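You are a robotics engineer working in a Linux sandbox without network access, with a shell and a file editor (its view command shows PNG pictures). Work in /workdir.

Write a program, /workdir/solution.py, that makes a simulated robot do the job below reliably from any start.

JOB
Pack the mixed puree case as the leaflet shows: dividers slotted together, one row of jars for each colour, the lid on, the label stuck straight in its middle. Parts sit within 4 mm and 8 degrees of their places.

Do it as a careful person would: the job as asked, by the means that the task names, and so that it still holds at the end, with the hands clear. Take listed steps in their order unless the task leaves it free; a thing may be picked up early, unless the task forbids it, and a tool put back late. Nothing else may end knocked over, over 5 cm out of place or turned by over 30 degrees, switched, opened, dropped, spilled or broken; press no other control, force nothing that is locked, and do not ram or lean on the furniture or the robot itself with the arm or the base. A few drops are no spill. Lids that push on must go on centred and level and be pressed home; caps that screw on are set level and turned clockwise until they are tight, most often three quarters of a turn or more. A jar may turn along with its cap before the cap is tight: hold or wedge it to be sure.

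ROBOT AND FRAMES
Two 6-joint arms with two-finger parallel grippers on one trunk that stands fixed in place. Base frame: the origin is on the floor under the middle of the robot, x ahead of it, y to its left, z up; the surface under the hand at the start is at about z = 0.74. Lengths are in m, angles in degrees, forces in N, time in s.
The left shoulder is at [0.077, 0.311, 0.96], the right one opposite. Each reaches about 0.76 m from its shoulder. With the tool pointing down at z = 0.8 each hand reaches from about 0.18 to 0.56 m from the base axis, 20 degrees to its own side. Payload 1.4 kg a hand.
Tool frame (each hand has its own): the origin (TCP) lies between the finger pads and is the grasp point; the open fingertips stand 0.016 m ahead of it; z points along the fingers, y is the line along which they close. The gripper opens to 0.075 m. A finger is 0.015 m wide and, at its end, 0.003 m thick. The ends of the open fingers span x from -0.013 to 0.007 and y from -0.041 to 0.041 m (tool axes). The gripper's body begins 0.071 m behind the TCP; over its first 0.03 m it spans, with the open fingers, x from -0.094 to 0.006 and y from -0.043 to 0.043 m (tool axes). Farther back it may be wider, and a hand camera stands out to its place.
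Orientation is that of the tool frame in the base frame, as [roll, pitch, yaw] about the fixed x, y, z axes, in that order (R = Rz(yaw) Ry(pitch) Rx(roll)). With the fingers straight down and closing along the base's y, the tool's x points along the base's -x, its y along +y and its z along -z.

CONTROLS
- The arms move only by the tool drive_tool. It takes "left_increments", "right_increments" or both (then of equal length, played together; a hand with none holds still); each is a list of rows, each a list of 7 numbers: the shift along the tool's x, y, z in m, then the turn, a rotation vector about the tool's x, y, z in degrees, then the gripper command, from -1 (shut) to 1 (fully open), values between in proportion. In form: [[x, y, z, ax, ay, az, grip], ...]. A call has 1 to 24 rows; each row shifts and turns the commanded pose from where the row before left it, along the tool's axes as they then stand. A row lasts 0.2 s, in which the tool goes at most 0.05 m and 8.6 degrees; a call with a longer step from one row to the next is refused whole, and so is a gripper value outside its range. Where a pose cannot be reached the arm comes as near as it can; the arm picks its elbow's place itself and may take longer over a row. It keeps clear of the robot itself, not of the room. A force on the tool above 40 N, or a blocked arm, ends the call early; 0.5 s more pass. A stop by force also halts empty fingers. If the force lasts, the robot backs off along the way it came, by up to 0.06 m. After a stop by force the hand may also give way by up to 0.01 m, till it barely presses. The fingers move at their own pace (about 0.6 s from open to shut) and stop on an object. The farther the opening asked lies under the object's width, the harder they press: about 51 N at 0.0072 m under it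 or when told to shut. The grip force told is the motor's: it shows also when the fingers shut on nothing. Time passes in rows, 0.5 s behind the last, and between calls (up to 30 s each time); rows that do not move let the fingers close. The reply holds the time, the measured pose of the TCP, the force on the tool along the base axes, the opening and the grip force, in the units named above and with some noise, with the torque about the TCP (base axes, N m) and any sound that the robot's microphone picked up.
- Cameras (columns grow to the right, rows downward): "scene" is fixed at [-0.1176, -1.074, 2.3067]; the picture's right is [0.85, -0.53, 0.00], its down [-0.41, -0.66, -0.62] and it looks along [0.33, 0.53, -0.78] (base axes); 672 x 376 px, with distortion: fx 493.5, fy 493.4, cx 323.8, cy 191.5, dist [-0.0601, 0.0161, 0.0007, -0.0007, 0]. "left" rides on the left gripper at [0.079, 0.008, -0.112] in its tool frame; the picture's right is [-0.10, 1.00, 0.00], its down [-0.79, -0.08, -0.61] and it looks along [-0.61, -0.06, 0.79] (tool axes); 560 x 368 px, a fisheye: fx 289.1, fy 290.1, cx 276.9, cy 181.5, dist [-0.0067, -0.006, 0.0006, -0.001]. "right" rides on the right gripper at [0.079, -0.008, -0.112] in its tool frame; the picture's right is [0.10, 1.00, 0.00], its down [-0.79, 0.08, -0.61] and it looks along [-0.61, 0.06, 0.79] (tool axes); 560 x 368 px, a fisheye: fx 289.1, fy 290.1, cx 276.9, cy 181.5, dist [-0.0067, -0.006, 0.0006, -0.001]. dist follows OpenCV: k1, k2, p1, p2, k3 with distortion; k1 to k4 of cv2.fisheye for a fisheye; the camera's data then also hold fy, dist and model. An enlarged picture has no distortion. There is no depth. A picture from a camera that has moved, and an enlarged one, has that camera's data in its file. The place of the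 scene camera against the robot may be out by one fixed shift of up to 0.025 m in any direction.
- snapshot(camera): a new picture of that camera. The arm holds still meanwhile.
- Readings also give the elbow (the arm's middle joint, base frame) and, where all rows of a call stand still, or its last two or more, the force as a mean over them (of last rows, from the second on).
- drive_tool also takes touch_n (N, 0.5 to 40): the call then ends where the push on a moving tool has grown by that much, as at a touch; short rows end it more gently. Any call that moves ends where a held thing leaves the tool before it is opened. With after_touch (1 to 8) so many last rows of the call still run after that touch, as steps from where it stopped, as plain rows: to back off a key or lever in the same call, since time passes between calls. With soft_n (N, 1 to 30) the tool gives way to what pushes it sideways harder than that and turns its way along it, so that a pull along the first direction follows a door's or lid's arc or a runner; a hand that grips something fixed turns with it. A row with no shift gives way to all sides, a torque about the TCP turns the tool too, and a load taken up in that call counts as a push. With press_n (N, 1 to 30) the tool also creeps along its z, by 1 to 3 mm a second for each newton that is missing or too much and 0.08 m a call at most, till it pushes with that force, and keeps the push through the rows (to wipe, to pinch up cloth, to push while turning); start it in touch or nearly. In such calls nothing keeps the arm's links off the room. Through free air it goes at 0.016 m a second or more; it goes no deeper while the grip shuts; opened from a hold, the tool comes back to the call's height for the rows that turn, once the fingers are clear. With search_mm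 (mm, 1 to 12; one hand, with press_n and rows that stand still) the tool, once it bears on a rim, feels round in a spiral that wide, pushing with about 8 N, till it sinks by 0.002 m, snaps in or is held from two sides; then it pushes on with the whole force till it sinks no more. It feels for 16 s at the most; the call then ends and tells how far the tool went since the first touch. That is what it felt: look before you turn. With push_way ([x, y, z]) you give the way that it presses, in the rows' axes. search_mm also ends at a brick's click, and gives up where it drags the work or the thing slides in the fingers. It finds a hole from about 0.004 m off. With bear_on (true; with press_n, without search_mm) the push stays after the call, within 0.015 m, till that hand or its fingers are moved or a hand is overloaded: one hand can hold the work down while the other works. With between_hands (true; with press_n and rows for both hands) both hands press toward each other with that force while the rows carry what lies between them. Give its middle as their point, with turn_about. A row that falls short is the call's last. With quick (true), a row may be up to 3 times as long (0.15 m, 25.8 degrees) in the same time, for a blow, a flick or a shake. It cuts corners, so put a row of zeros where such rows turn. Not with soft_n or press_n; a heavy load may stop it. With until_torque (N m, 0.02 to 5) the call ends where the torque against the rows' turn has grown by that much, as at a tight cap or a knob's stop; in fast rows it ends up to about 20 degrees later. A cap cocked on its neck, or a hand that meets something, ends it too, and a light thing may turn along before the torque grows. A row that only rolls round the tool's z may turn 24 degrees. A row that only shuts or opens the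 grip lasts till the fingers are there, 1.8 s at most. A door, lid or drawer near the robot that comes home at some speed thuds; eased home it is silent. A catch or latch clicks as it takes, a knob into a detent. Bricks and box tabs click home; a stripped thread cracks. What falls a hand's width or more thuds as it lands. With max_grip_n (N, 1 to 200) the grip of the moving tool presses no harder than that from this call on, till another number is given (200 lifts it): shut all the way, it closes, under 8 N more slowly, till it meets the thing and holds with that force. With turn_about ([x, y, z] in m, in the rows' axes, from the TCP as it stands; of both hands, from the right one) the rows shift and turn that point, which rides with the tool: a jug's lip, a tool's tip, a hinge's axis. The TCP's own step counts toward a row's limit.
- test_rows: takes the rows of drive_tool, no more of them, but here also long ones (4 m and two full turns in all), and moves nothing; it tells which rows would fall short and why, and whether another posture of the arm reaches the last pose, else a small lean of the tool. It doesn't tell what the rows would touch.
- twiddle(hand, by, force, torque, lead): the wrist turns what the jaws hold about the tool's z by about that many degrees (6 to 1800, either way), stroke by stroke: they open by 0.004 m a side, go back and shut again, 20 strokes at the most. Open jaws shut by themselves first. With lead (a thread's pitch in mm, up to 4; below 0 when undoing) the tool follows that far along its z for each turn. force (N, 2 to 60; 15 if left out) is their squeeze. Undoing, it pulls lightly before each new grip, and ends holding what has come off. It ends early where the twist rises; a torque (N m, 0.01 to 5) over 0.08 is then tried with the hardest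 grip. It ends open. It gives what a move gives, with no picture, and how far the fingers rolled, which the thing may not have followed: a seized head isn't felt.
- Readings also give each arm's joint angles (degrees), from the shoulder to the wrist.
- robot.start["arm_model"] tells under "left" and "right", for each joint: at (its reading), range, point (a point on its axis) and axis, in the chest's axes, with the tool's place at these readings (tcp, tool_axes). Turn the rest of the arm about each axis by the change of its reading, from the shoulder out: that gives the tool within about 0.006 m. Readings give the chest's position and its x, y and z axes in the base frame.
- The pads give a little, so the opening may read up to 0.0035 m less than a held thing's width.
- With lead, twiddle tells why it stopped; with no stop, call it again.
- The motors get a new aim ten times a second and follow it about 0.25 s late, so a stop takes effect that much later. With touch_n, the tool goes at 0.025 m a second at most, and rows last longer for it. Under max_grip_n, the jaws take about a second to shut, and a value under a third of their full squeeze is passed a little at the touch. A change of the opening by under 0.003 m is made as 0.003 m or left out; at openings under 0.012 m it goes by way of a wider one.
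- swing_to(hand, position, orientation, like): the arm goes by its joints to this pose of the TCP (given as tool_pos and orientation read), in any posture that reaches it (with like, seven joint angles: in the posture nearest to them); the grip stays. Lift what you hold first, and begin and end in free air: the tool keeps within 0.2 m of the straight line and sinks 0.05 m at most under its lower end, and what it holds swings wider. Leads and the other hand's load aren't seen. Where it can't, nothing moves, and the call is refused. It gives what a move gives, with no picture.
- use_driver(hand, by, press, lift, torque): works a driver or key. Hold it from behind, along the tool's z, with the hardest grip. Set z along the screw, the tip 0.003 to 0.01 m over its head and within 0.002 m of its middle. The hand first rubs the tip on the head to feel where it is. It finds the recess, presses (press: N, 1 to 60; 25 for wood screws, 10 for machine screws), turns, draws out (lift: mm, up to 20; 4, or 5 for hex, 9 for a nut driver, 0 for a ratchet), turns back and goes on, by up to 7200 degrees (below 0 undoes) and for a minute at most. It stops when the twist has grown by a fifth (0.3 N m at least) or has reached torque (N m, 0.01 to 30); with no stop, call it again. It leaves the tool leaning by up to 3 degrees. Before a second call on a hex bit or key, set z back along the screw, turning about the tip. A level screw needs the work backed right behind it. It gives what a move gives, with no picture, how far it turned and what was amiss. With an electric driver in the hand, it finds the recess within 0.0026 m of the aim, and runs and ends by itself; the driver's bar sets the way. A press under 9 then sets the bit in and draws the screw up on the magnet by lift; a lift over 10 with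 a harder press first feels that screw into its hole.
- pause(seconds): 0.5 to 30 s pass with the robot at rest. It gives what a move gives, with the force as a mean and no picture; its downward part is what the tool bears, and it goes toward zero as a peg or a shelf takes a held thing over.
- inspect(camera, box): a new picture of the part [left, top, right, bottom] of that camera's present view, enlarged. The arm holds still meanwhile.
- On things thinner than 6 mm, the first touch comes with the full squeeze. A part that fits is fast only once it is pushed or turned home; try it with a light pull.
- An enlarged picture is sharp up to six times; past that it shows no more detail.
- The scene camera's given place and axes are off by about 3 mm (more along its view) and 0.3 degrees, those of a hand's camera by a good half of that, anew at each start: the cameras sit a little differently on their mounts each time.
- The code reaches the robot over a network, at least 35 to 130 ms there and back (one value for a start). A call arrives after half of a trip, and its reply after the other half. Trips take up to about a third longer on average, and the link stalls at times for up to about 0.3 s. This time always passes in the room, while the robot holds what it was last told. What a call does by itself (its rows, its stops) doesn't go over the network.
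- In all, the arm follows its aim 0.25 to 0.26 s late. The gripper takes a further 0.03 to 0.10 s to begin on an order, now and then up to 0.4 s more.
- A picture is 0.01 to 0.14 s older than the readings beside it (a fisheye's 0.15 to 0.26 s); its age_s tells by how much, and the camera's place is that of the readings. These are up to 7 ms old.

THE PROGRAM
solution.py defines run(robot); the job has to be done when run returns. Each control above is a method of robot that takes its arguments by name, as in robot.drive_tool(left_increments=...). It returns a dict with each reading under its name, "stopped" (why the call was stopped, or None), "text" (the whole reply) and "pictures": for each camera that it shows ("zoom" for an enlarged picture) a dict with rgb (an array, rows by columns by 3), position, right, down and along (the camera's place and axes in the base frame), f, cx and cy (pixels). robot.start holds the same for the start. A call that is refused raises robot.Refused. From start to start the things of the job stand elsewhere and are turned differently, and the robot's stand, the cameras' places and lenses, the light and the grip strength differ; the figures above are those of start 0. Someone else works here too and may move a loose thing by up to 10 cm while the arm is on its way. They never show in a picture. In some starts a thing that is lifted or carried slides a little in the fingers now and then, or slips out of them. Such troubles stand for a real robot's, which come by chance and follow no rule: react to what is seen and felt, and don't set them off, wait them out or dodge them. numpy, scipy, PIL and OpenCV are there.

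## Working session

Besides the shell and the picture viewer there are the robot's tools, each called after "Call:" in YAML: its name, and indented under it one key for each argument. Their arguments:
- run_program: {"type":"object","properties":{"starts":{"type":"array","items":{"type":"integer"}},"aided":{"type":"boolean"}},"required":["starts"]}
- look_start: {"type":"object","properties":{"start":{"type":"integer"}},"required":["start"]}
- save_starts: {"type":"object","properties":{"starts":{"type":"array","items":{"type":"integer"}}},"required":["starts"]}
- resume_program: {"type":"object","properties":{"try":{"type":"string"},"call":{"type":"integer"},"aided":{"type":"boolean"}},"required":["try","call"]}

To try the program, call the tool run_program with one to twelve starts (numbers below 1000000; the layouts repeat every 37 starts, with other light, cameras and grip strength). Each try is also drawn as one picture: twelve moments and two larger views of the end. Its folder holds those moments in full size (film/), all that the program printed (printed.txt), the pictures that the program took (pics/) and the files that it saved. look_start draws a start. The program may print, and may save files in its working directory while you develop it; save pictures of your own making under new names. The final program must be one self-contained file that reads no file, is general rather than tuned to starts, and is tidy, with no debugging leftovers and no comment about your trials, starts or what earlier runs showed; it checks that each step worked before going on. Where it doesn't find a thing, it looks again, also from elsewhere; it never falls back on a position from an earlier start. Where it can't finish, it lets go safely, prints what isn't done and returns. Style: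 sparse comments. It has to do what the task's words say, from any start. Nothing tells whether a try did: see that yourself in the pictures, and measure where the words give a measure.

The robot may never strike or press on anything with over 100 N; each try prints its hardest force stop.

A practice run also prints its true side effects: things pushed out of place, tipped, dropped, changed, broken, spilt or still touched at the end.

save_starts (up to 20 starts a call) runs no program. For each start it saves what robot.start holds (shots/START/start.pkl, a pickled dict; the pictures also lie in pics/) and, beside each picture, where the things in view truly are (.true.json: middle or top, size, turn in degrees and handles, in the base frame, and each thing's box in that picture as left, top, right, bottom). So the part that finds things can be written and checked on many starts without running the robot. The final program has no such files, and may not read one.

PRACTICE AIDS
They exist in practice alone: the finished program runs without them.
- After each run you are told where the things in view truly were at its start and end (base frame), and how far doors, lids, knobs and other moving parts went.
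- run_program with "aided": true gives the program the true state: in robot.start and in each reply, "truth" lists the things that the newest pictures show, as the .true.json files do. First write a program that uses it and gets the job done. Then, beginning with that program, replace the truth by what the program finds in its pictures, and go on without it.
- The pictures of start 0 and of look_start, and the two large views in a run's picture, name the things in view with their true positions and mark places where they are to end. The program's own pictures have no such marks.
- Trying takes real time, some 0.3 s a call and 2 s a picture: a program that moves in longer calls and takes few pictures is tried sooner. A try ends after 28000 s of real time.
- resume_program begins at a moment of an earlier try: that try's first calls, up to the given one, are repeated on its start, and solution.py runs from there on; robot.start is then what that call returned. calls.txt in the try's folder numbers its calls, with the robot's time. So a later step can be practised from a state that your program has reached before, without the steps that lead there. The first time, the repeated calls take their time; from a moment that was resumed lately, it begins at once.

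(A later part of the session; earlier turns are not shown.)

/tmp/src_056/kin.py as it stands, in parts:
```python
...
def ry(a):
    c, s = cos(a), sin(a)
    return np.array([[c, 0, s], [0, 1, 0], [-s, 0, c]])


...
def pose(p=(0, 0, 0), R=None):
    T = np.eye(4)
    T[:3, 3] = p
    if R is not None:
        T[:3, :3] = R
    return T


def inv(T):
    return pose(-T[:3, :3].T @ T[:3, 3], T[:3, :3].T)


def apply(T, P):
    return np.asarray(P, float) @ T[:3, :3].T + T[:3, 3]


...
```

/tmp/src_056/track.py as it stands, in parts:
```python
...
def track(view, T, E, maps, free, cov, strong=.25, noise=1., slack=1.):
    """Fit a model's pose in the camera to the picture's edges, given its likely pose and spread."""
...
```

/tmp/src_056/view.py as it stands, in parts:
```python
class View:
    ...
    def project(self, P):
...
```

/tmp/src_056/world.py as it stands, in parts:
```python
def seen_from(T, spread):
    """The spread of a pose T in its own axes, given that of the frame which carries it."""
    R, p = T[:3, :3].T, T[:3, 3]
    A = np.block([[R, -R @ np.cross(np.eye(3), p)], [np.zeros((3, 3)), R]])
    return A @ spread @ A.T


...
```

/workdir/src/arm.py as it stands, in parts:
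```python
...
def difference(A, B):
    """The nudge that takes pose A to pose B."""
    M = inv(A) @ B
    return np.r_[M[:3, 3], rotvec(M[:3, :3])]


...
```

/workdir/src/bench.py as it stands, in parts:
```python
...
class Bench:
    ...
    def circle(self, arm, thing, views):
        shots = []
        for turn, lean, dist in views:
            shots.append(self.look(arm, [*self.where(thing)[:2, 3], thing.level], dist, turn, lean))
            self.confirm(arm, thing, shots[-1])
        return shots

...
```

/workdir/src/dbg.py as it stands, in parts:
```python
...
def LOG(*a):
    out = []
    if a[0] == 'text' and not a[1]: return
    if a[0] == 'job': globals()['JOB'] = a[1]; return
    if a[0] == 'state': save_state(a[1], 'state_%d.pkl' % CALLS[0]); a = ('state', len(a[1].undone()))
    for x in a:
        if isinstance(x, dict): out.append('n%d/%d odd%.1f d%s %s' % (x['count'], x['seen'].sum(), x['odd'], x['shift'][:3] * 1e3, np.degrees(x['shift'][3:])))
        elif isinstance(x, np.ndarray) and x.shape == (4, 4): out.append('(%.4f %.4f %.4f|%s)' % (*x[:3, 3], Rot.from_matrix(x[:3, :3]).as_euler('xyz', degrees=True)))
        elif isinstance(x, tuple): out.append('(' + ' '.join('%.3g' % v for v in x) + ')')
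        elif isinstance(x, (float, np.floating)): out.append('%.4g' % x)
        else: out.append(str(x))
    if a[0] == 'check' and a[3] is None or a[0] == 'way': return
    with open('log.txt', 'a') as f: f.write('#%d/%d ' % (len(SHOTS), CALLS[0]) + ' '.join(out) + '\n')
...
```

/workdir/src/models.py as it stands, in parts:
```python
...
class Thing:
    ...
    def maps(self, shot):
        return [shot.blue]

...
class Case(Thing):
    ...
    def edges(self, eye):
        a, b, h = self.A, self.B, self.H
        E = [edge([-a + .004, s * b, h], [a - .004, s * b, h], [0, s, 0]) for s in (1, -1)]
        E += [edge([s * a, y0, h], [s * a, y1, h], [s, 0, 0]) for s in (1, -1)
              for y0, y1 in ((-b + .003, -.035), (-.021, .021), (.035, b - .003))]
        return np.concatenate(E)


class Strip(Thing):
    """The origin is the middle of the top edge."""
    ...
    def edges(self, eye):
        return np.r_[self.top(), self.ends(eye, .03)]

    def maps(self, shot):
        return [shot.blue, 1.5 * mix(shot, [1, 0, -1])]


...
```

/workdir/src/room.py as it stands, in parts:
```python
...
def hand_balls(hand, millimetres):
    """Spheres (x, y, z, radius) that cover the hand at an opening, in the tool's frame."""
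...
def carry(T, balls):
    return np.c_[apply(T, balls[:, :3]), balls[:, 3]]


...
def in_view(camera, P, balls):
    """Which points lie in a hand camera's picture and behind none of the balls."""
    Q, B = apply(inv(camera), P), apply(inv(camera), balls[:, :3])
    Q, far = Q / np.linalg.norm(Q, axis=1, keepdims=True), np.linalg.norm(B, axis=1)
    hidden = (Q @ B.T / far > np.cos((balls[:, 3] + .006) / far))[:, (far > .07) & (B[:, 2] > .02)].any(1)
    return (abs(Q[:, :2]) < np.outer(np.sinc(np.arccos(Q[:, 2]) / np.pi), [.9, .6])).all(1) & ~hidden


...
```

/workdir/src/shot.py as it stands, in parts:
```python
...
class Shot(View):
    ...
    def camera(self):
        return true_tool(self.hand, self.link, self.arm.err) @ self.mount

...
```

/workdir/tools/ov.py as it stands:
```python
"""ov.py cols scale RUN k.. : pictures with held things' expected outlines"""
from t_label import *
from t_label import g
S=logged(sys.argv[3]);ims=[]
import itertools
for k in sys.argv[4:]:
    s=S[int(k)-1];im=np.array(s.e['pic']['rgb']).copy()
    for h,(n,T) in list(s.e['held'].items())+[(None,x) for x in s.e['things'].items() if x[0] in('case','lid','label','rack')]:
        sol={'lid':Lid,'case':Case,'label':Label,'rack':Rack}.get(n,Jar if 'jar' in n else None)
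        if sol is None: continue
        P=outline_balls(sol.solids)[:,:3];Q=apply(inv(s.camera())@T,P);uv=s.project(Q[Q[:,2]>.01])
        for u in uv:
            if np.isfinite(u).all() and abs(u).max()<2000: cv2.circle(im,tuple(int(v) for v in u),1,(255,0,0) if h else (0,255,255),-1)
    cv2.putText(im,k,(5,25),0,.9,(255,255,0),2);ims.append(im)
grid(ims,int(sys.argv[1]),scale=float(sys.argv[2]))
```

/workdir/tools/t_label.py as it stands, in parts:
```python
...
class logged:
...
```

View /tmp/m.png

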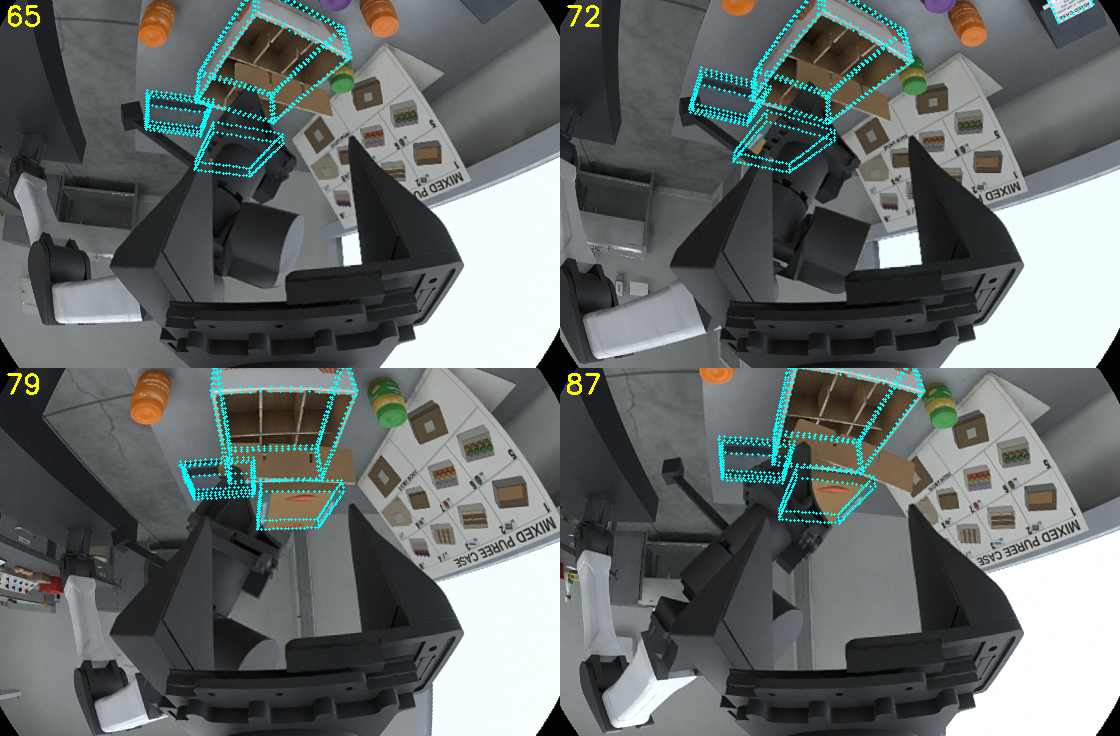

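```bash
cd /workdir; sed -n 28,60p src/models.py; sed -n 1,30p src/room.py; cat > tools/t_w.py <<'E'
from t_label import *
import sys
IN_PINCH = np.diag([.002, .0008, .003, .003, .09, .003]) ** 2
ims=[]
for spec in sys.argv[1:]:
    run,ks=spec.split(':');S=logged(run)
    for k in map(int,ks.split(',')):
        s=S[k-1];name,W=s.e['held']['right']
        strip=Strip(0 if 'long' in name else 4)
        # the right hand's pose: from nearest right picture
        j=max(i for i in range(k) if S.L[i]['hand']=='right' );ih=S.L[j]['in_hand']
        tool=W@inv(ih)
        cam=s.camera();T=inv(cam)@W
        balls=carry(tool,hand_balls('right',3))
        E=strip.edges(inv(T)[:3,3])
        vis=in_view(cam,apply(W,E[:,:3]),balls)
        print(run,k,len(E),vis.sum())
        res=[]
        for mask in (np.ones(len(E),bool),vis):
          for t in (0,-.15,.15):
            ih2=pose(R=ry(t))@ih
            f=track(s,inv(cam)@tool@ih2,E[mask],strip.maps(s),s.free,seen_from(ih2,IN_PINCH),strip.strong,strip.noise,strip.slack)
            if f:
                d=difference(ih,inv(tool)@cam@f['T']);M=inv(tool)@cam@f['T']
                print('  ',mask.sum(),t,'n%d/%d odd%.1f'%(f['count'],f['seen'].sum(),f['odd']),np.round(np.degrees(Rot.from_matrix((inv(ih)@M)[:3,:3]).as_rotvec()),1),np.round((inv(ih)@M)[:3,3]*1e3,1))
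                res.append((f['count'],f,mask))
        _,f,mask=max(res,key=lambda r:r[0])
        im=cv2.resize(s.pic['rgb'],None,fx=4,fy=4,interpolation=cv2.INTER_CUBIC)
        uv=s.project(apply(f['T'],E[mask][:,:3]))*4+1.5
        for p,gd,v in zip(uv,f['good'],vis[mask]): cv2.circle(im,tuple(int(x) for x in p),3,(0,255,0) if gd else (255,0,0),-1 if v else 1)
        c=uv.mean(0).astype(int);y0=max(0,c[1]-200);x0=max(0,c[0]-300)
        ims.append(cv2.resize(im[y0:y0+400,x0:x0+600],(600,400)))
while len(ims)%2: ims.append(0*ims[0])
cv2.imwrite('/tmp/m.png',np.vstack([np.hstack(ims[i:i+2]) for i in range(0,len(ims),2)])[...,::-1])
E
cd tools; timeout 300 python t_w.py 057_start42:65,72,79,87; grep -l "watch .*strip" ../runs/05[5-7]*/log.txt | xargs grep -H "watch .*strip" | cut -c1-150
```

```text
    solids = [block(-.1205, .1205, -.088, .088, 0, FLOOR), block(-.1205, .1205, B, .088, 0, H),
              block(-.1205, .1205, -.088, -B, 0, H), block(A, .1205, -.088, .088, 0, H), block(-.1205, -A, -.088, .088, 0, H)]

    def edges(self, eye):
        a, b, h = self.A, self.B, self.H
        E = [edge([-a + .004, s * b, h], [a - .004, s * b, h], [0, s, 0]) for s in (1, -1)]
        E += [edge([s * a, y0, h], [s * a, y1, h], [s, 0, 0]) for s in (1, -1)
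              for y0, y1 in ((-b + .003, -.035), (-.021, .021), (.035, b - .003))]
        return np.concatenate(E)


class Strip(Thing):
    """The origin is the middle of the top edge."""
    enough, weight, width, slid = 12, .01, .0023, False

    def __init__(self, index):
        self.index, self.long = index, index < 2
        self.name = f'{"long" if self.long else "short"} strip {index + 1 - 2 * (not self.long)}'
        self.a, self.h = (.115, .048) if self.long else (.0825, .05)
        self.in_rack = pose([0, RACK[index][0], .008 + self.h])
        self.solids = [block(-self.a, self.a, -.0015, .0015, -self.h, 0)]

    def top(self):
        cuts = [-.111, -.064, -.05, -.007, .007, .05, .064, .111] if self.long else [-.079, .079]
        return np.concatenate([edge([x0, 0, 0], [x1, 0, 0], [0, 1, 0], 0, .003) for x0, x1 in zip(cuts[::2], cuts[1::2])])

    def held(self, first, shot, T):
        """The strip's pose in the hand: flat between the pads, its side measured on its top edge, a wide turn roughly."""
        line = [(x, 0) for x in np.arange(-self.a - .002, self.a + .003, .001)]
        line += product((-self.a, self.a), np.arange(-.02, 0, .001))
        M = slide(first, shot, T, np.array([[x, y, z] for x, z in line for y in np.linspace(-.0022, .0022, 5)]), self.maps)
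        self.slid = M is not T
        if M is not None and abs(difference(T, M)[4]) > .12:


@lru_cache(None)
def hand_balls(hand, millimetres):
    """Spheres (x, y, z, radius) that cover the hand at an opening, in the tool's frame."""
    levels, backs, thicks = np.array(FINGER[::-1]).T
    balls = []
    for z in (.016, .012, .007, .002, -.003, -.009, -.016, -.024, -.033, -.043, -.053, -.063):
        back, thick = np.interp(z, levels, backs), np.interp(z, levels, thicks)
        for s in np.linspace(0, 1, 3 + int(-back / .012)):
            balls += [[.006 + s * (back - .006), side * (millimetres / 2000 + y), z, 0]
                      for side in (1, -1) for y in (0, thick * (1 - .4 * s))]
    balls += [[x, y, z, .008] for x in np.linspace(-.086, -.002, 7) for y in np.linspace(-.038, .038, 7) for z in (-.077, -.095)]
    balls += [[x, .008 * SIDE[hand], z, r] for x, z, r in ((.079, -.112, .02), (.088, -.124, .022), (.06, -.13, .018),
                                                          (.04, -.135, .018), (.02, -.135, .018))]
    return np.array(balls + [[-.044, 0, -.125, .04], [-.044, 0, -.166, .04]])


def outline_balls(solids):
    """Points on the edges of some blocks."""
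    points = []
    for centre, half in solids:
        for axis in range(3):
            line = np.linspace(-1, 1, int(half[axis] / .006) + 2)
            points += [centre + half * np.roll([s, u, v], axis) for s in line for u in (1, -1) for v in (1, -1)]
    return np.c_[points, np.zeros(len(points))]


def carry(T, balls):
    return np.c_[apply(T, balls[:, :3]), balls[:, 3]]
057_start42 65 47 38
   47 0 n17/47 odd0.9 [ 0.  -4.3 -0. ] [-0.6 -0.1  4.2]
   47 -0.15 n17/47 odd1.1 [ 0.  -5.3 -0. ] [-0.9 -0.1  3.8]
   47 0.15 n17/47 odd2.3 [ 0.  -2.9 -0. ] [ 0.2 -0.2  4.6]
   38 0 n17/38 odd0.9 [ 0.  -4.2 -0. ] [-0.6 -0.1  4.2]
   38 -0.15 n17/38 odd1.1 [ 0.  -5.2 -0. ] [-0.8 -0.1  3.8]
   38 0.15 n17/38 odd2.3 [ 0.  -2.9 -0. ] [ 0.2 -0.2  4.6]
../runs/057_start39/log.txt:#29/70 watch long strip 1 n17/24 odd0.6 d[ 0.6 -0.   1.9] [-0.   0.7  0. ]
../runs/057_start40/log.txt:#45/123 watch long strip 1 None
../runs/057_start40/log.txt:#57/215 watch long strip 1 None
../runs/057_start42/log.txt:#38/106 watch long strip 1 n27/43 odd0.9 d[-0.9 -0.1 -2.8] [-0.   3.8  0. ]
../runs/057_start42/log.txt:#65/304 watch short strip 3 n17/40 odd0.9 d[-0.8 -0.   4.3] [ 0.  -4.2 -0. ]
../runs/057_start42/log.txt:#72/406 watch short strip 3 n19/39 odd1.1 d[0.1 0.1 4.4] [ 0.  -4.8 -0. ]
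../runs/057_start42/log.txt:#79/502 watch short strip 3 n28/39 odd2.8 d[-2.3  0.1 14.7] [  0. -14.  -0.]
../runs/057_start42/log.txt:#87/584 watch short strip 3 n25/39 odd0.8 d[ 1.3  0.3 -2.4] [0.  0.4 0. ]
../runs/057_start45/log.txt:#34/117 watch long strip 2 n38/46 odd2.1 d[ 2.1 -0.3 -5.6] [ 0.  -3.7  0. ]
../runs/057_start45/log.txt:#43/139 watch long strip 2 n34/45 odd0.9 d[-0.4  0.1  2.3] [0.  0.2 0. ]
../runs/057_start52/log.txt:#61/161 watch long strip 1 NoneTraceback (most recent call last):
  File "/workdir/tools/t_w.py", line 28, in <module>
    im=cv2.resize(s.pic['rgb'],None,fx=4,fy=4,interpolation=cv2.INTER_CUBIC)
                  ^^^^^
AttributeError: 'Shot' object has no attribute 'pic'
```

```bash
cd /workdir/tools; sed -i "s/s.pic\['rgb'\]/s.e['pic']['rgb']/" t_w.py; timeout 300 python t_w.py 057_start42:65,72,79,87 057_start40:45,57 057_start52:61 057_start39:29 | cut -c1-100
```

```text
057_start42 65 47 38
   47 0 n17/47 odd0.9 [ 0.  -4.3 -0. ] [-0.6 -0.1  4.2]
   47 -0.15 n17/47 odd1.1 [ 0.  -5.3 -0. ] [-0.9 -0.1  3.8]
   47 0.15 n17/47 odd2.3 [ 0.  -2.9 -0. ] [ 0.2 -0.2  4.6]
   38 0 n17/38 odd0.9 [ 0.  -4.2 -0. ] [-0.6 -0.1  4.2]
   38 -0.15 n17/38 odd1.1 [ 0.  -5.2 -0. ] [-0.8 -0.1  3.8]
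   38 0.15 n17/38 odd2.3 [ 0.  -2.9 -0. ] [ 0.2 -0.2  4.6]
057_start42 72 47 38
   47 0 n31/47 odd1.9 [-0.  -6.4 -0. ] [1.9 0.1 3.7]
   47 -0.15 n32/47 odd2.1 [ 0.  -7.7 -0. ] [1.7 0.3 3.2]
   47 0.15 n18/47 odd2.4 [-0.  -3.8 -0. ] [ 1.3 -0.2  4.6]
   38 0 n18/38 odd1.0 [ 0.  -4.8 -0. ] [0.2 0.  4.2]
   38 -0.15 n20/38 odd1.1 [ 0.  -5.7 -0. ] [0.1 0.  3.9]
   38 0.15 n17/38 odd2.4 [-0.  -3.4 -0. ] [ 1.1 -0.2  4.4]
057_start42 79 47 40
   47 0 n31/47 odd2.9 [  0. -14.  -0.] [-2.2  0.1 14.7]
   47 -0.15 n33/47 odd1.3 [  0.  -14.6   0. ] [-2.6  0.1 14.9]
   47 0.15 n10/47 odd3.3 [-0.  -6.4 -0. ] [-0.1 -0.2 11.1]
   40 0 n28/40 odd2.9 [  0.  -13.8  -0. ] [-2.2  0.1 14.7]
   40 -0.15 n33/40 odd1.4 [  0.  -14.9   0. ] [-2.7  0.2 14.9]
   40 0.15 n13/40 odd3.7 [ 0.  -8.3 -0. ] [-0.6 -0.2 14. ]
057_start42 87 47 39
   47 0 n26/47 odd0.8 [0.  0.4 0. ] [ 1.3  0.3 -2.3]
   47 -0.15 n25/47 odd1.9 [0. 0. 0.] [ 1.2  0.3 -2.3]
   47 0.15 n24/47 odd1.5 [0.  1.3 0. ] [ 1.6  0.2 -2.4]
   39 0 n25/39 odd0.8 [0.  0.4 0. ] [ 1.3  0.3 -2.3]
   39 -0.15 n25/39 odd1.9 [0.  0.1 0. ] [ 1.2  0.3 -2.3]
   39 0.15 n24/39 odd1.5 [0.  1.3 0. ] [ 1.6  0.2 -2.4]
057_start40 45 50 0
   50 0 n3/10 odd0.0 [-0.   0.2 -0. ] [-0.  -0.  -0.1]
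   50 -0.15 n0/8 odd0.0 [-0.  -8.6 -0. ] [-0.7 -0.   3.1]
   50 0.15 n8/14 odd0.3 [0.  8.2 0. ] [ 0.8  0.1 -3.3]Traceback (most recent call last):
  File "/workdir/tools/t_w.py", line 22, in <module>
    f=track(s,inv(cam)@tool@ih2,E[mask],strip.maps(s),s.free,seen_from(ih2,IN_PINCH),strip.strong,strip.noise,strip.slack)
  File "<string>", line 220, in track
  File "<string>", line 191, in profiles
  File "<string>", line 162, in sample
cv2.error: OpenCV(4.12.0) /io/opencv/modules/imgproc/src/imgwarp.cpp:1703: error: (-215:Assertion failed) !_map1.empty() in function 'remap'
```

```bash
cd /workdir/tools; sed -i 's/for mask in (np.ones(len(E),bool),vis):/for mask in (np.ones(len(E),bool),vis)[:1+(vis.sum()>5)]:/; s/_,f,mask=max(res,key=lambda r:r\[0\])/_,f,mask=max(res,key=lambda r:r[0]) if res else (0,dict(T=T,good=vis*False),vis|True)/' t_w.py; timeout 300 python t_w.py 057_start42:65,72,79,87 >/dev/null; cp /tmp/m.png /tmp/m1.png; grep -B6 "watch long strip 1 None" ../runs/057_start40/log.txt ../runs/057_start52/log.txt | cut -c9-160; timeout 200 python ov.py 2 1 057_start40 44 45 56 57
```

```text
057_start40/log.txt-#43/120 spot left case None 0.1829 (0.5320 -0.1190 0.7400|[   0.    0. -105.])
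057_start40/log.txt-#44/122 spot left case n89/89 odd1.2 d[ 3.1 -2.2 -2.6] [ 0.4 -0.1 -3. ] 0.3958 (0.5140 -0.0710 0.7400|[  0.   0. -15.])
057_start40/log.txt-#44/122 spot left case n60/82 odd1.0 d[ 1.7 -1.6 -2.5] [ 1.2  0.7 -2. ] 0.2304 (0.5350 -0.1070 0.7400|[   0.    0. -105.])
057_start40/log.txt-#44/122 spot left case None 0.2192 (0.5200 -0.0470 0.7400|[  0.   0. -20.])
057_start40/log.txt-#44/122 spot left case None 0.1695 (0.5080 -0.0950 0.7400|[  0.   0. -15.])
057_start40/log.txt-#44/122 spot left case None 0.1397 (0.4750 -0.0860 0.7400|[ 0.  0. 70.])
057_start40/log.txt:#45/123 watch long strip 1 None

057_start40/log.txt-#55/212 spot left case None 0.1996 (0.4810 -0.0830 0.7400|[ 0.  0. 65.])
057_start40/log.txt-#56/214 spot left case n88/88 odd0.8 d[ 2.  -3.6 -1.2] [0.4 0.  1.4] 0.4187 (0.5140 -0.0680 0.7400|[  0.   0. -20.])
057_start40/log.txt-#56/214 spot left case n59/81 odd0.6 d[-3.2  1.5  0.6] [0.3 0.  0.9] 0.2451 (0.5320 -0.1040 0.7400|[ 0.  0. 70.])
057_start40/log.txt-#56/214 spot left case None 0.1994 (0.5200 -0.0440 0.7400|[  0.   0. -20.])
057_start40/log.txt-#56/214 spot left case None 0.1943 (0.5080 -0.0920 0.7400|[  0.   0. -15.])
057_start40/log.txt-#56/214 spot left case None 0.1441 (0.4750 -0.0860 0.7400|[ 0.  0. 70.])
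057_start40/log.txt:#57/215 watch long strip 1 None

057_start52/log.txt-#59/158 spot left case None 0.1374 (0.5290 -0.0650 0.7400|[  0.   0. 175.])
057_start52/log.txt-#60/160 spot left case n58/67 odd0.6 d[-2.1 -1.8 -1.7] [0.3 0.7 0.7] 0.2532 (0.5230 -0.0980 0.7400|[ 0.  0. 85.])
057_start52/log.txt-#60/160 spot left case None 0.2139 (0.5590 -0.0680 0.7400|[  0.   0. 175.])
057_start52/log.txt-#60/160 spot left case None 0.1706 (0.5860 -0.0710 0.7400|[  0.   0. 175.])
057_start52/log.txt-#60/160 spot left case None 0.1644 (0.5920 -0.0980 0.7400|[ 0.  0. 90.])
057_start52/log.txt-#60/160 spot left case None 0.1621 (0.4990 -0.0950 0.7400|[ 0.  0. 85.])
057_start52/log.txt:#61/161 watch long strip 1 None
```

View /tmp/m1.png

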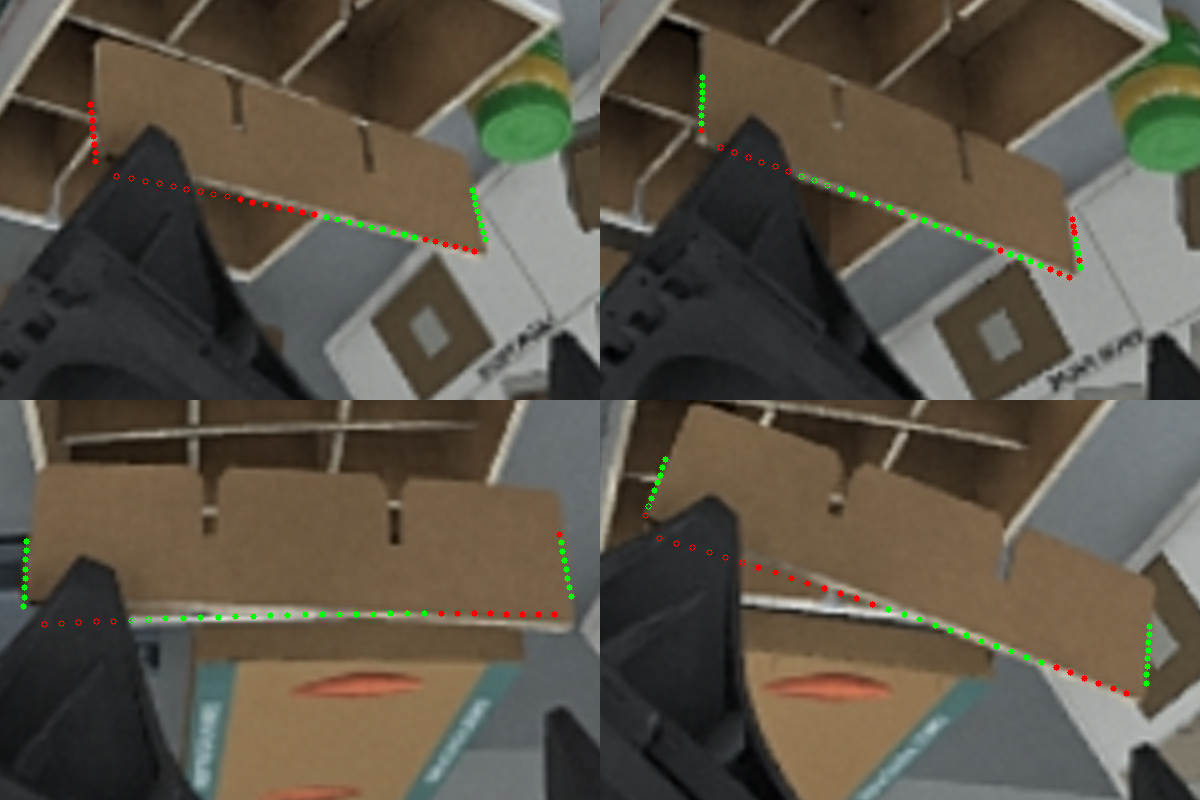

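View /tmp/m.png

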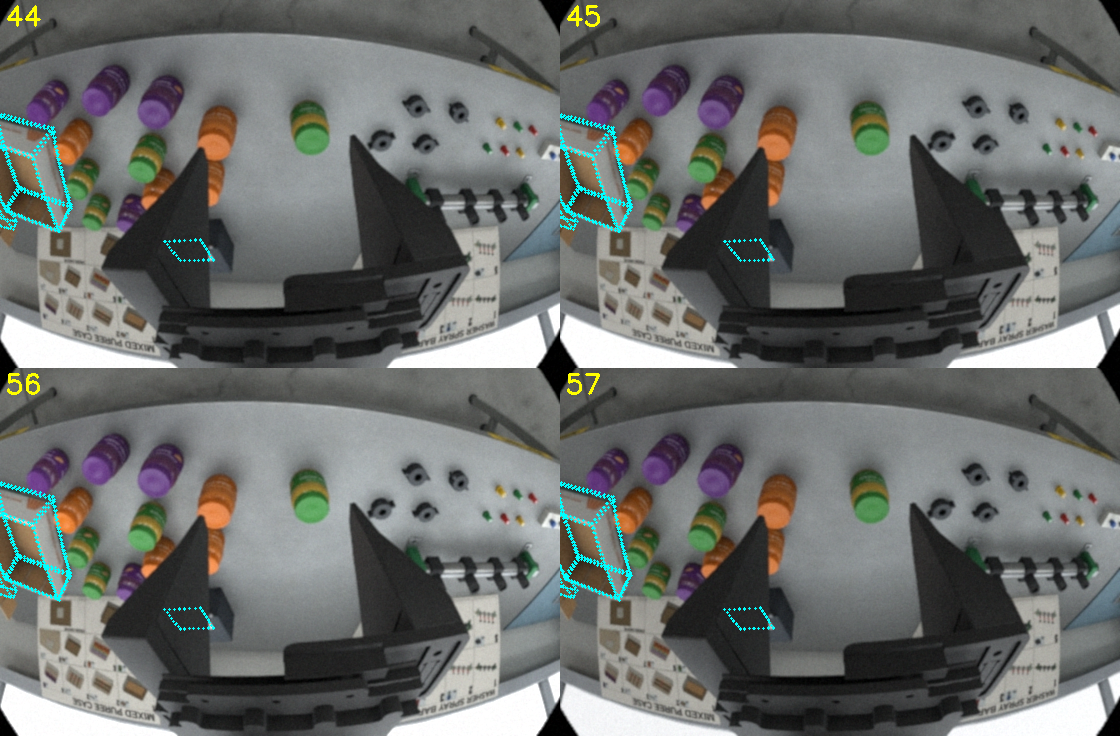

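```bash
cd /workdir/tools; awk -F'[#/ ]' '$2>=35 && $2<=45' ../runs/057_start40/log.txt | grep -vE " (cap|spot|sink|state) " | cut -c1-150 | head -30;  awk -F'[#/ ]' '$2>=46 && $2<=61' ../runs/057_start52/log.txt | grep -vE " (cap|spot|sink|state) " | cut -c1-150 | head -30; timeout 200 python ov.py 2 1 057_start40 36 39 42 48
```

```text
#35/100 check right rack n159/164 odd0.7 d[-0.8 -0.1  0.4] [0. 0. 0.]
#36/103 check right rack n175/180 odd1.0 d[0.1 0.5 0.4] [ 0.1  0.  -0.1]
#38/109 slide [-1.6 -0.1  3.8] 0.2672 0.5815
#38/109 held long strip 1 n8/8 odd0.3 d[-0.   0.1  0. ] [ 0.   0.  -0.1]
#38/110 outlook 0.8 0.6389
#39/112 check left case n43/87 odd0.9 d[-0.2 -0.1 -0.9] [ 0.   0.1 -0. ]
#39/112 check left case n43/87 odd0.9 d[-0.1 -0.1 -1. ] [ 0.   0.1 -0. ]
#40/114 outlook 0.8 0.6389
#41/116 check left case n45/90 odd0.7 d[ 0.3 -0.1 -0.7] [0.  0.1 0. ]
#41/116 check left case n45/90 odd0.7 d[ 0.3 -0.1 -0.7] [0.  0.1 0. ]
#42/118 outlook 0.8 0.6389
#43/120 check left case n42/87 odd0.9 d[-1.6  0.5 -0.7] [ 0.   0.1 -0.1]
#43/120 check left case n42/87 odd0.7 d[-1.6  0.5 -0.7] [ 0.   0.1 -0.1]
#45/123 watch long strip 1 None
#46/128 check right rack n192/200 odd1.0 d[-0.   0.8  0.1] [ 0.  -0.1 -0.1]
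#48/135 slide [0. 0. 0.] 0.3856 0.3856
#48/135 held long strip 1 n8/8 odd0.3 d[-0.   0.1  0. ] [ 0.   0.  -0.1]
#48/136 outlook 0.84 0.7233
#49/138 check left case n40/91 odd0.7 d[ 0.9 -1.7  0.3] [-0.  0. -0.]
#49/138 check left case n40/91 odd0.5 d[ 0.9 -1.7  0.3] [-0.   0.  -0.1]
#52/144 outlook 0.84 0.7233
#53/146 check left case n36/86 odd0.9 d[ 0.1 -1.   0.5] [-0.   0.   0.2]
#53/146 check left case n36/86 odd0.4 d[ 0.  -0.9  0.3] [-0.   0.   0.3]
#56/152 outlook 0.84 0.7233
#57/154 check left case n38/87 odd0.8 d[-0.5 -0.8  0.4] [-0.   0.   0.1]
#57/154 check left case n38/87 odd0.4 d[-0.6 -0.7  0.3] [-0.   0.   0.2]
#61/161 watch long strip 1 None
```

View /tmp/m.png

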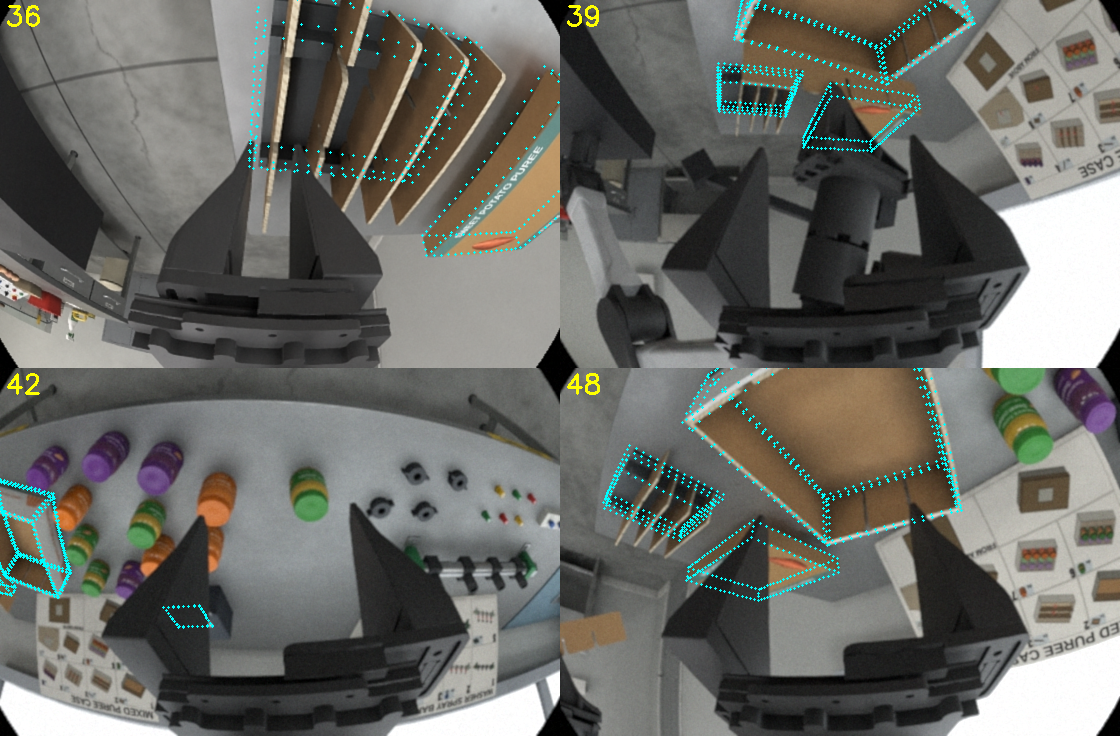

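```bash
cd /workdir/tools; cat > t_w.py <<'E'
from t_label import *
import sys,itertools
PR={'old':([.002, .0008, .003, .003, .09, .003],(0,)),'wide':([.003, .0015, .005, .01, .09, .01],(0,)),'multi':([.003, .0015, .004, .01, .05, .01],(0,-.1,.1,-.2,.2)),'multi2':([.003, .001, .005, .005, .05, .005],(0,-.1,.1,-.2,.2))}
ims=[]
for spec in sys.argv[1:]:
    run,ks=spec.split(':');S=logged(run)
    for k in map(int,ks.split(',')):
        s=S[k-1];name,W=s.e['held']['right']
        strip=Strip(0 if 'long' in name else 4)
        j=max(i for i in range(k) if S.L[i]['hand']=='right' );ih=S.L[j]['in_hand']
        tool=W@inv(ih)
        cam=s.camera();T=inv(cam)@W
        balls=carry(tool,hand_balls('right',3))
        E=strip.edges(inv(T)[:3,3])
        vis=in_view(cam,apply(W,E[:,:3]),balls)
        if vis.sum()<12: print(run,k,'unseen');continue
        t=min([t for t in s.e['truth'] if 'strip' in t['name']],key=lambda t:np.linalg.norm(t['centre']-W[:3,3]))
        ct=[t for t in s.e['truth'] if 'case' in t['name']];off=np.r_[np.array(ct[0]['centre'][:2])-s.e['things']['case'][:2,3],0] if ct else np.zeros(3)
        def rate(W):
            d=np.array(t['centre'])-apply(W,[0,0,-strip.h/2])-off
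            return 'al%.1f z%.1f tilt %.1f/%d'%(d@W[:3,0]*1e3,d[2]*1e3,np.degrees(np.arccos(W[2,2])),t['tilt'])
        print(run,k,len(E),vis.sum(),'before',rate(W))
        for key,(sp,ts) in PR.items():
            res=[]
            for tt in ts:
                ih2=pose(R=ry(tt))@ih
                f=track(s,inv(cam)@tool@ih2,E[vis],strip.maps(s),s.free,seen_from(ih2,np.diag(sp)**2),strip.strong,strip.noise,strip.slack)
                if f: res.append(f)
            f=max(res,key=lambda f:f['count']-.5*f['odd'])
            print('   %-6s n%d/%d odd%.1f'%(key,f['count'],f['seen'].sum(),f['odd']),rate(cam@f['T']))
E
timeout 500 python t_w.py 057_start42:38,65,72,79,87 057_start40:39,41 057_start52:49,53 057_start39:29 057_start45:34,43 | cut -c1-100
```

```text
057_start42 38 50 41 before al-1.4 z-3.7 tilt 3.2/1
   old    n26/41 odd0.9 al1.2 z-0.8 tilt 0.6/1
   wide   n26/41 odd0.8 al1.2 z-0.8 tilt 0.6/1
   multi  n26/41 odd0.8 al1.2 z-0.7 tilt 0.7/1
   multi2 n26/41 odd0.8 al1.2 z-0.8 tilt 0.7/1
057_start42 65 47 38 before al4.7 z0.2 tilt 11.0/3
   old    n17/38 odd0.9 al3.2 z-3.7 tilt 6.7/3
   wide   n17/38 odd1.5 al1.7 z-2.4 tilt 5.2/3
   multi  n28/38 odd2.3 al1.3 z-1.4 tilt 2.7/3
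   multi2 n27/38 odd2.1 al2.1 z-1.6 tilt 2.3/3
057_start42 72 47 38 before al5.5 z-0.1 tilt 8.3/1
   old    n18/38 odd1.0 al2.9 z-4.0 tilt 3.5/1
   wide   n33/38 odd2.0 al0.2 z-2.0 tilt 1.4/1
   multi  n34/38 odd2.3 al0.1 z-2.0 tilt 0.7/1
   multi2 n34/38 odd1.8 al-0.1 z-2.3 tilt 0.6/1
057_start42 79 47 40 before al4.7 z12.3 tilt 14.0/5
   old    n28/40 odd2.9 al0.5 z-1.7 tilt 0.3/5
   wide   n30/40 odd2.9 al0.6 z-1.9 tilt 0.5/5
   multi  n31/40 odd1.2 al0.6 z-2.0 tilt 0.8/5
   multi2 n31/40 odd1.2 al0.5 z-2.0 tilt 0.8/5
057_start42 87 47 39 before al2.1 z-5.2 tilt 14.5/16
   old    n25/39 odd0.8 al1.0 z-3.3 tilt 14.1/16
   wide   n27/39 odd1.3 al0.7 z-2.4 tilt 16.0/16
   multi  n28/39 odd3.7 al0.5 z-2.4 tilt 17.3/16
   multi2 n28/39 odd1.1 al0.7 z-2.5 tilt 15.4/16
057_start40 39 50 44 before al-1.1 z-6.5 tilt 3.5/4
   old    n29/44 odd2.1 al0.7 z0.3 tilt 4.3/4
   wide   n29/44 odd1.7 al0.7 z0.4 tilt 4.4/4
   multi  n29/44 odd1.3 al0.8 z0.3 tilt 4.4/4
   multi2 n29/44 odd1.1 al0.7 z0.4 tilt 4.4/4
057_start40 41 50 44 before al-1.7 z-6.7 tilt 3.5/4
   old    n32/44 odd2.1 al0.6 z0.2 tilt 4.3/4
   wide   n32/44 odd1.8 al0.5 z0.3 tilt 4.3/4
   multi  n33/44 odd1.6 al0.6 z0.2 tilt 4.5/4
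   multi2 n33/44 odd1.1 al0.5 z0.3 tilt 4.3/4
057_start52 49 50 42 before al-0.2 z-0.0 tilt 3.1/3
   old    n22/42 odd0.5 al-0.4 z-1.1 tilt 3.2/3
   wide   n22/42 odd0.3 al-0.4 z-1.1 tilt 3.2/3
   multi  n23/42 odd2.0 al-0.4 z-1.1 tilt 3.1/3
   multi2 n23/42 odd0.3 al-0.4 z-1.2 tilt 3.2/3
057_start52 53 50 42 before al-0.3 z0.0 tilt 3.2/3
   old    n23/42 odd0.5 al0.1 z-1.4 tilt 3.3/3
   wide   n23/42 odd0.3 al0.1 z-1.4 tilt 3.3/3
   multi  n23/42 odd0.4 al0.1 z-1.3 tilt 3.3/3
   multi2 n23/42 odd0.3 al0.1 z-1.4 tilt 3.3/3
057_start39 29 50 17 before al1.3 z0.4 tilt 3.7/4
   old    n17/17 odd0.5 al1.1 z-1.2 tilt 4.6/4
   wide   n17/17 odd0.4 al0.9 z-1.8 tilt 4.2/4
   multi  n17/17 odd0.5 al1.0 z-1.7 tilt 4.3/4
   multi2 n17/17 odd0.5 al0.8 z-1.9 tilt 4.1/4
057_start45 34 50 45 before al5.7 z-1.1 tilt 3.3/0
   old    n37/45 odd2.1 al2.3 z4.7 tilt 0.5/0
   wide   n37/45 odd1.5 al2.3 z4.7 tilt 0.5/0
   multi  n37/45 odd1.5 al2.2 z4.5 tilt 0.6/0
   multi2 n37/45 odd1.5 al2.3 z4.8 tilt 0.6/0
057_start45 43 50 45 before al-0.3 z4.9 tilt 3.6/4
   old    n34/45 odd0.9 al0.2 z2.6 tilt 3.8/4
   wide   n34/45 odd0.5 al0.2 z2.6 tilt 3.8/4
   multi  n34/45 odd0.6 al0.2 z2.6 tilt 3.8/4
   multi2 n34/45 odd0.6 al0.2 z2.5 tilt 3.8/4
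```

```bash
cd /workdir/tools; sed -i "s/^PR=.*/PR={'multi2':([.003, .001, .005, .005, .05, .005],(0,-.1,.1,-.2,.2))}/; s/E\[vis\],strip/E,strip/" t_w.py; timeout 500 python t_w.py 057_start42:38,65,72,79,87 057_start40:39,41 057_start52:49,53 057_start39:29 057_start45:34,43 | grep multi2; cat ../src/lid.py
```

```text
   multi2 n28/50 odd0.8 al1.2 z-0.8 tilt 0.7/1
   multi2 n29/47 odd1.8 al2.4 z-1.6 tilt 3.1/3
   multi2 n37/47 odd1.6 al-0.1 z-2.1 tilt 0.7/1
   multi2 n32/47 odd1.2 al0.5 z-2.0 tilt 0.7/5
   multi2 n30/47 odd1.3 al0.7 z-2.4 tilt 15.7/16
   multi2 n29/50 odd1.1 al0.7 z0.4 tilt 4.4/4
   multi2 n34/50 odd1.5 al0.5 z0.4 tilt 4.4/4
   multi2 n23/50 odd2.0 al-0.4 z-1.2 tilt 3.1/3
   multi2 n23/50 odd0.3 al0.1 z-1.4 tilt 3.3/3
   multi2 n24/24 odd2.0 al0.1 z-5.6 tilt 1.7/4
   multi2 n38/50 odd1.5 al2.3 z4.8 tilt 0.6/0
   multi2 n35/50 odd0.5 al0.2 z2.5 tilt 3.8/4


LID_DEEP, DIPS = .017, D([12, 18, 24, 30, 36, 42])
IN_GRIP = np.diag([.004, .004, .004, .09, .05, .05]) ** 2


def on_skirt(hinge, turn, roll, dip=0., half=Lid.H / 2):
    """The hand's pose with the skirt's lower edge on its lower finger, dipped about that edge."""
    return hinge @ pose(R=ry(dip) @ rz(turn)) @ pose([LID_DEEP, 0, half], pinch(0, 0, roll)) @ pose([.003, 0, -.016])


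def lid_grips():
    """Places on the skirt's lower edge (x points inward) with the hand's turn and roll there."""
    lid, body = Room([(pose(), Lid.solids[0])], [], []), hand_balls('right', 40)
    for k, (a, b) in enumerate([(Lid.B, Lid.A), (Lid.A, Lid.B)] * 2):
        for along, turn, roll in product(np.linspace(.02 - b, b - .02, 2 * int(b / .03)), D(range(-45, 46, 15)), D([90, -90])):
            grip = pose(R=rz((k + 1) * np.pi / 2)) @ pose([-a, along, -Lid.H]), turn, roll
            if lid.gap(carry(on_skirt(*grip), body[body[:, 3] > 0]), -1) > .008:
                yield grip


def lid_jaws(dip):
    """The opening at which both fingers touch the level lid."""
    return (Lid.H + LID_DEEP * np.sin(dip)) / np.cos(dip)


def backed(T, by, up=0.):
    return shifted(T, [*-by * T[:2, 2] / np.hypot(*T[:2, 2]), up])


def lid_path(in_hand, turn, slope):
    """The hand's poses in the case's frame: beside it, over it, dipped, hooked, let down and drawn away."""
    corner = np.sign(inv(in_hand)[:2, 3])
    far = pose([*-corner * [Lid.A - Lid.WALL, Lid.B - Lid.WALL], -Lid.H])
    lean = rotmat(slope * np.r_[corner[::-1] * [Lid.A, -Lid.B], 0] / np.hypot(Lid.A, Lid.B))
    poses = [turn @ pose([*-corner * np.add(Case.OUTER, out), Case.H + height], lean) @ inv(in_hand @ far)
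             for height, out in ((.025, -.03), (.012, .005), (-.016, .005), (-.016, -.002), (-.025, -.002))]
    return np.array(poses + [backed(poses[-1], .035, .004)])


def lid_paths(in_hand):
    return [(turn, slope, lid_path(in_hand, turn, slope)) for slope in D([9, 11, 13, 16]) for turn in (pose(), HALF_TURN)]


class Closing(Jars):
    """Takes the lid by its edge, hooks the far corner on the case and lets it down."""

    def lid_put(self, paths, room, limit=99):
        """The easiest way to put the lid on: strain (about 1 if the joints are at ease), turn and slope."""
        arm, C, ways = self.right, self.where(self.case), []
        for turn, slope, path in paths:
            if self.reaches(arm, C @ path[4]):
                ease = [min(space / .14, (D(66) / (abs(q[4] - np.pi / 2) + .01)) ** 4) for q, space in map(arm.solve, C @ path)]
                ways.append((1 / max(min(*ease, D(11) / slope), .001) + slope, turn, slope, path))
        for strain, turn, slope, path in sorted(ways, key=lambda way: way[0]):
            if strain < limit and all(self.allows(arm, room, T, .036, .001) for T in C @ path[::-1]):
                return strain, turn, slope
        return None

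    def lid_approach(self, grip, dip):
        """The hand's poses: above and beside the skirt, level with it, round it."""
        L = self.where(self.lid)
        T, inward = L @ on_skirt(*grip, dip, lid_jaws(dip) / 2), (L @ grip[0])[:3, 0]
        return [shifted(T, [0, 0, up] - back * inward) for back, up in ((.03, .05), (.028, .002), (0, 0))]

    def lid_lift(self, grip, dip, slope):
        """The hand's poses that raise the lid's edge until the lid lies flat between the fingers."""
        poses = []
        for s in np.linspace(0, 1, 4):
            hinge = grip[0] @ pose([.16 * (1 - np.cos(s * slope)), 0, .16 * np.sin(s * slope)])
            poses.append(self.where(self.lid) @ on_skirt(hinge, *grip[1:], dip + s * (slope - dip), lid_jaws((1 - s) * dip) / 2))
        return poses + [raised(poses[-1], .05 + .1 * slope)]

    def lid_pick(self, room, grip):
        """The least dips of the hand for taking the lid by a grip and for carrying it off, or None."""
        for dip in DIPS:
            if all(self.allows(self.right, room, T, lid_jaws(dip) + .012, .002) for T in self.lid_approach(grip, dip)[::-1]):
                for slope in DIPS:
                    if all(self.allows(self.right, room, T, .04, .002) for T in self.lid_lift(grip, dip, slope)):
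                        return dip, slope
                return None
        return None

    def lid_holds(self):
        """The grips that the lid allows where it lies, with their paths to the case."""
        room = self.room(self.right, [self.lid, self.case, *self.strips, *self.jars], True)
        return [(grip, lid_paths(inv(on_skirt(*grip)))) for grip in lid_grips() if self.lid_pick(room, grip)]

    def lid_plans(self, holds, limit=99):
        """The ways to bring the lid: strain, grip and dips. A steep and skew pinch may turn the lid."""
        room = self.room(self.right, [self.lid], True)
        for grip, paths in holds:
            put = self.lid_put(paths, room, limit)
            dips = put and self.lid_pick(room, grip)
            if dips and (strain := max(put[0], sin(dips[0]) * sin(abs(grip[1])) / .13) + sum(dips) / 6) < limit:
                yield strain, grip, *dips

    def fetch_lid(self):
        arm = self.right
        self.park(self.left)
        arm.fingers(.075)
        self.stand(self.lid, self.where(self.lid), .002 if self.lid in self.standing else .01)
        self.circle(arm, self.lid, [(20, 30, .28), (0, 40, .24)])
        plans = list(self.lid_plans(self.lid_holds())) or list(self.tight().lid_plans(self.tight().lid_holds()))
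        if not plans:
            raise Trouble('there is no way to take the lid to the case')
        LOG('note', 'strain', min(plan[0] for plan in plans))
        self.lift_lid(*min(plans, key=lambda plan: plan[0])[1:])

    def lift_lid(self, grip, dip, slope):
        arm = self.right
        LOG('note', 'lid plan', self.where(self.lid) @ grip[0], np.degrees([*grip[1:], dip, slope]))
        arm.fingers(lid_jaws(dip) + .012)
        self.travel(arm, self.lid_approach(grip, dip)[0])
        if not self.check(self.picture(arm), self.lid, .4):
            raise Trouble('the lid is not where it was')
        _, beside, T = self.lid_approach(grip, dip)
        arm.line(beside, .008)
        arm.settle(beside, .0015)
        arm.line(T, .004)
        arm.settle(T, .0015)
        try:
            if arm.fingers(0, 9, 5) < .022:
                raise Trouble('the fingers missed the lid')
        except Trouble:
            arm.fingers(lid_jaws(dip) + .012, rows=3)
            arm.line(beside, .008)
            raise
        LOG('pinched', arm.opening, lid_jaws(dip))
        path = self.lid_lift(grip, dip, slope)
        arm.held, arm.in_hand, arm.came = self.lid, inv(on_skirt(*grip)), [beside] + path
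        self.standing.remove(self.lid)
        for k in range(4):
            try:
                arm.through(path[1:-1] if k == 0 else path[-2:-1], .006)
                arm.fingers(0, 25, 3)
                return arm.line(path[-1], .01)
            except Trouble:
                if not arm.held:
                    arm.line(backed(arm.tool(), .035), .006)
                    self.stand(self.lid, self.where(self.lid), .01)
                    raise
        raise Trouble('the lid does not stay in the fingers')

    def put_lid(self):
        arm, eye = self.right, self.left
        way = self.tight().lid_put(lid_paths(arm.in_hand), self.room(arm, alone=True))
        if not way:
            raise Trouble('the lid does not reach the case')

        def goal(k):
            return self.where(self.case) @ lid_path(arm.in_hand, *way[1:])[k]
        corner = -np.sign(inv(arm.in_hand)[:3, 3]) * [Lid.A, Lid.B, 0]
        rise = .04 * self.reaches(arm, goal(0), .04)
        self.stand_by(eye, self.case, (0, 0, .12), (.32, 0, 42), lambda: [raised(goal(0), rise), goal(1), goal(4)])
        self.travel(arm, raised(goal(0), rise))
        shot = self.picture(eye)
        if not self.watch(arm, shot, IN_GRIP) and self.troubles < 3:
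            raise Trouble('the lid is not seen in the hand')
        rim, cover = Case(), Room([(arm.tool() @ arm.in_hand, Lid.solids[0])], [], [])
        rim.enough = 14
        if not self.check(shot, rim, .5, cover) and not self.troubles:
            raise Trouble('the case is not seen under the lid')
        try:
            arm.through([goal(0), goal(1)], .008)
            self.watch(arm, self.picture(eye), IN_GRIP / 9)
            arm.settle(goal(1), .002, apply(arm.in_hand, corner))
            if np.linalg.norm(arm.miss(goal(1), apply(arm.in_hand, corner))[0]) > .01:
                raise Trouble('the lid is held back on its way')
            for k in (2, 3, 4):
                arm.line(goal(k), .003)
                LOG('lid', k, arm.miss(goal(k), apply(arm.in_hand, corner))[0] * 1e3, arm.miss(goal(k))[0] * 1e3)
            self.let_go(arm, .036)
        finally:
            if not arm.held:
                self.lid.z = self.lid.level = TABLE + Case.H + Lid.WALL
                self.stand(self.lid, self.where(self.case), .003)
                self.lid_on = True
        arm.line(goal(5), .005)
        self.park(eye)
        self.withdraw(arm)

    def lid_corners(self):
        """Places near the corners of the lid, as it lies on the case."""
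        arm = self.right
        arm.fingers(.075)
        for turn in (0, 30, -30):
            shot = self.look(arm, self.where(self.lid)[:3, 3], .28, turn, 25)
            spread = np.diag([.005, .005, .009, .06, .05, .03]) ** 2
            fit = fit_thing(shot, self.lid, inv(shot.camera()) @ raised(self.where(self.lid), .006), spread)
            LOG('lid on', fit)
            if fit and fit['share'] > .7:
                L = shot.camera() @ fit['T']
                self.stand(self.lid, L, .003)
                return apply(L, [[x, y, 0] for x in (-.1, .1) for y in (-.07, .07)])
            self.spot(self.lid, [shot])
        raise Trouble('the lid is not seen on the case')

    def seat_lid(self):
        """Work the lid down where it rides high, then press it home."""
        self.park(self.left)
        for _ in range(5):
            corners = self.lid_corners()
            middle, heights = corners.mean(0), corners[:, 2] - self.lid.z
            LOG('corners', heights * 1e3, (middle - self.where(self.case)[:3, 3])[:2] * 1e3)
            if heights.max() < .004:
                self.press([middle], .014)
                self.closed = self.lid_corners()[:, 2].max() < self.lid.z + .003
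                if self.closed:
                    return
            else:
                high = corners[heights > heights.max() - .005].mean(0)
                drag = (self.where(self.case)[:3, 3] - middle + .14 * (high - middle)) * [1, 1, 0]
                self.press([(high + middle) / 2], .007, drag * min(1 + .002 / np.linalg.norm(drag), .05 / np.linalg.norm(drag)))
        raise Trouble('the lid does not go home')

    def close_case(self):
        if not self.lid_on:
            if not self.right.held:
                self.fetch_lid()
            self.put_lid()
        self.seat_lid()
```

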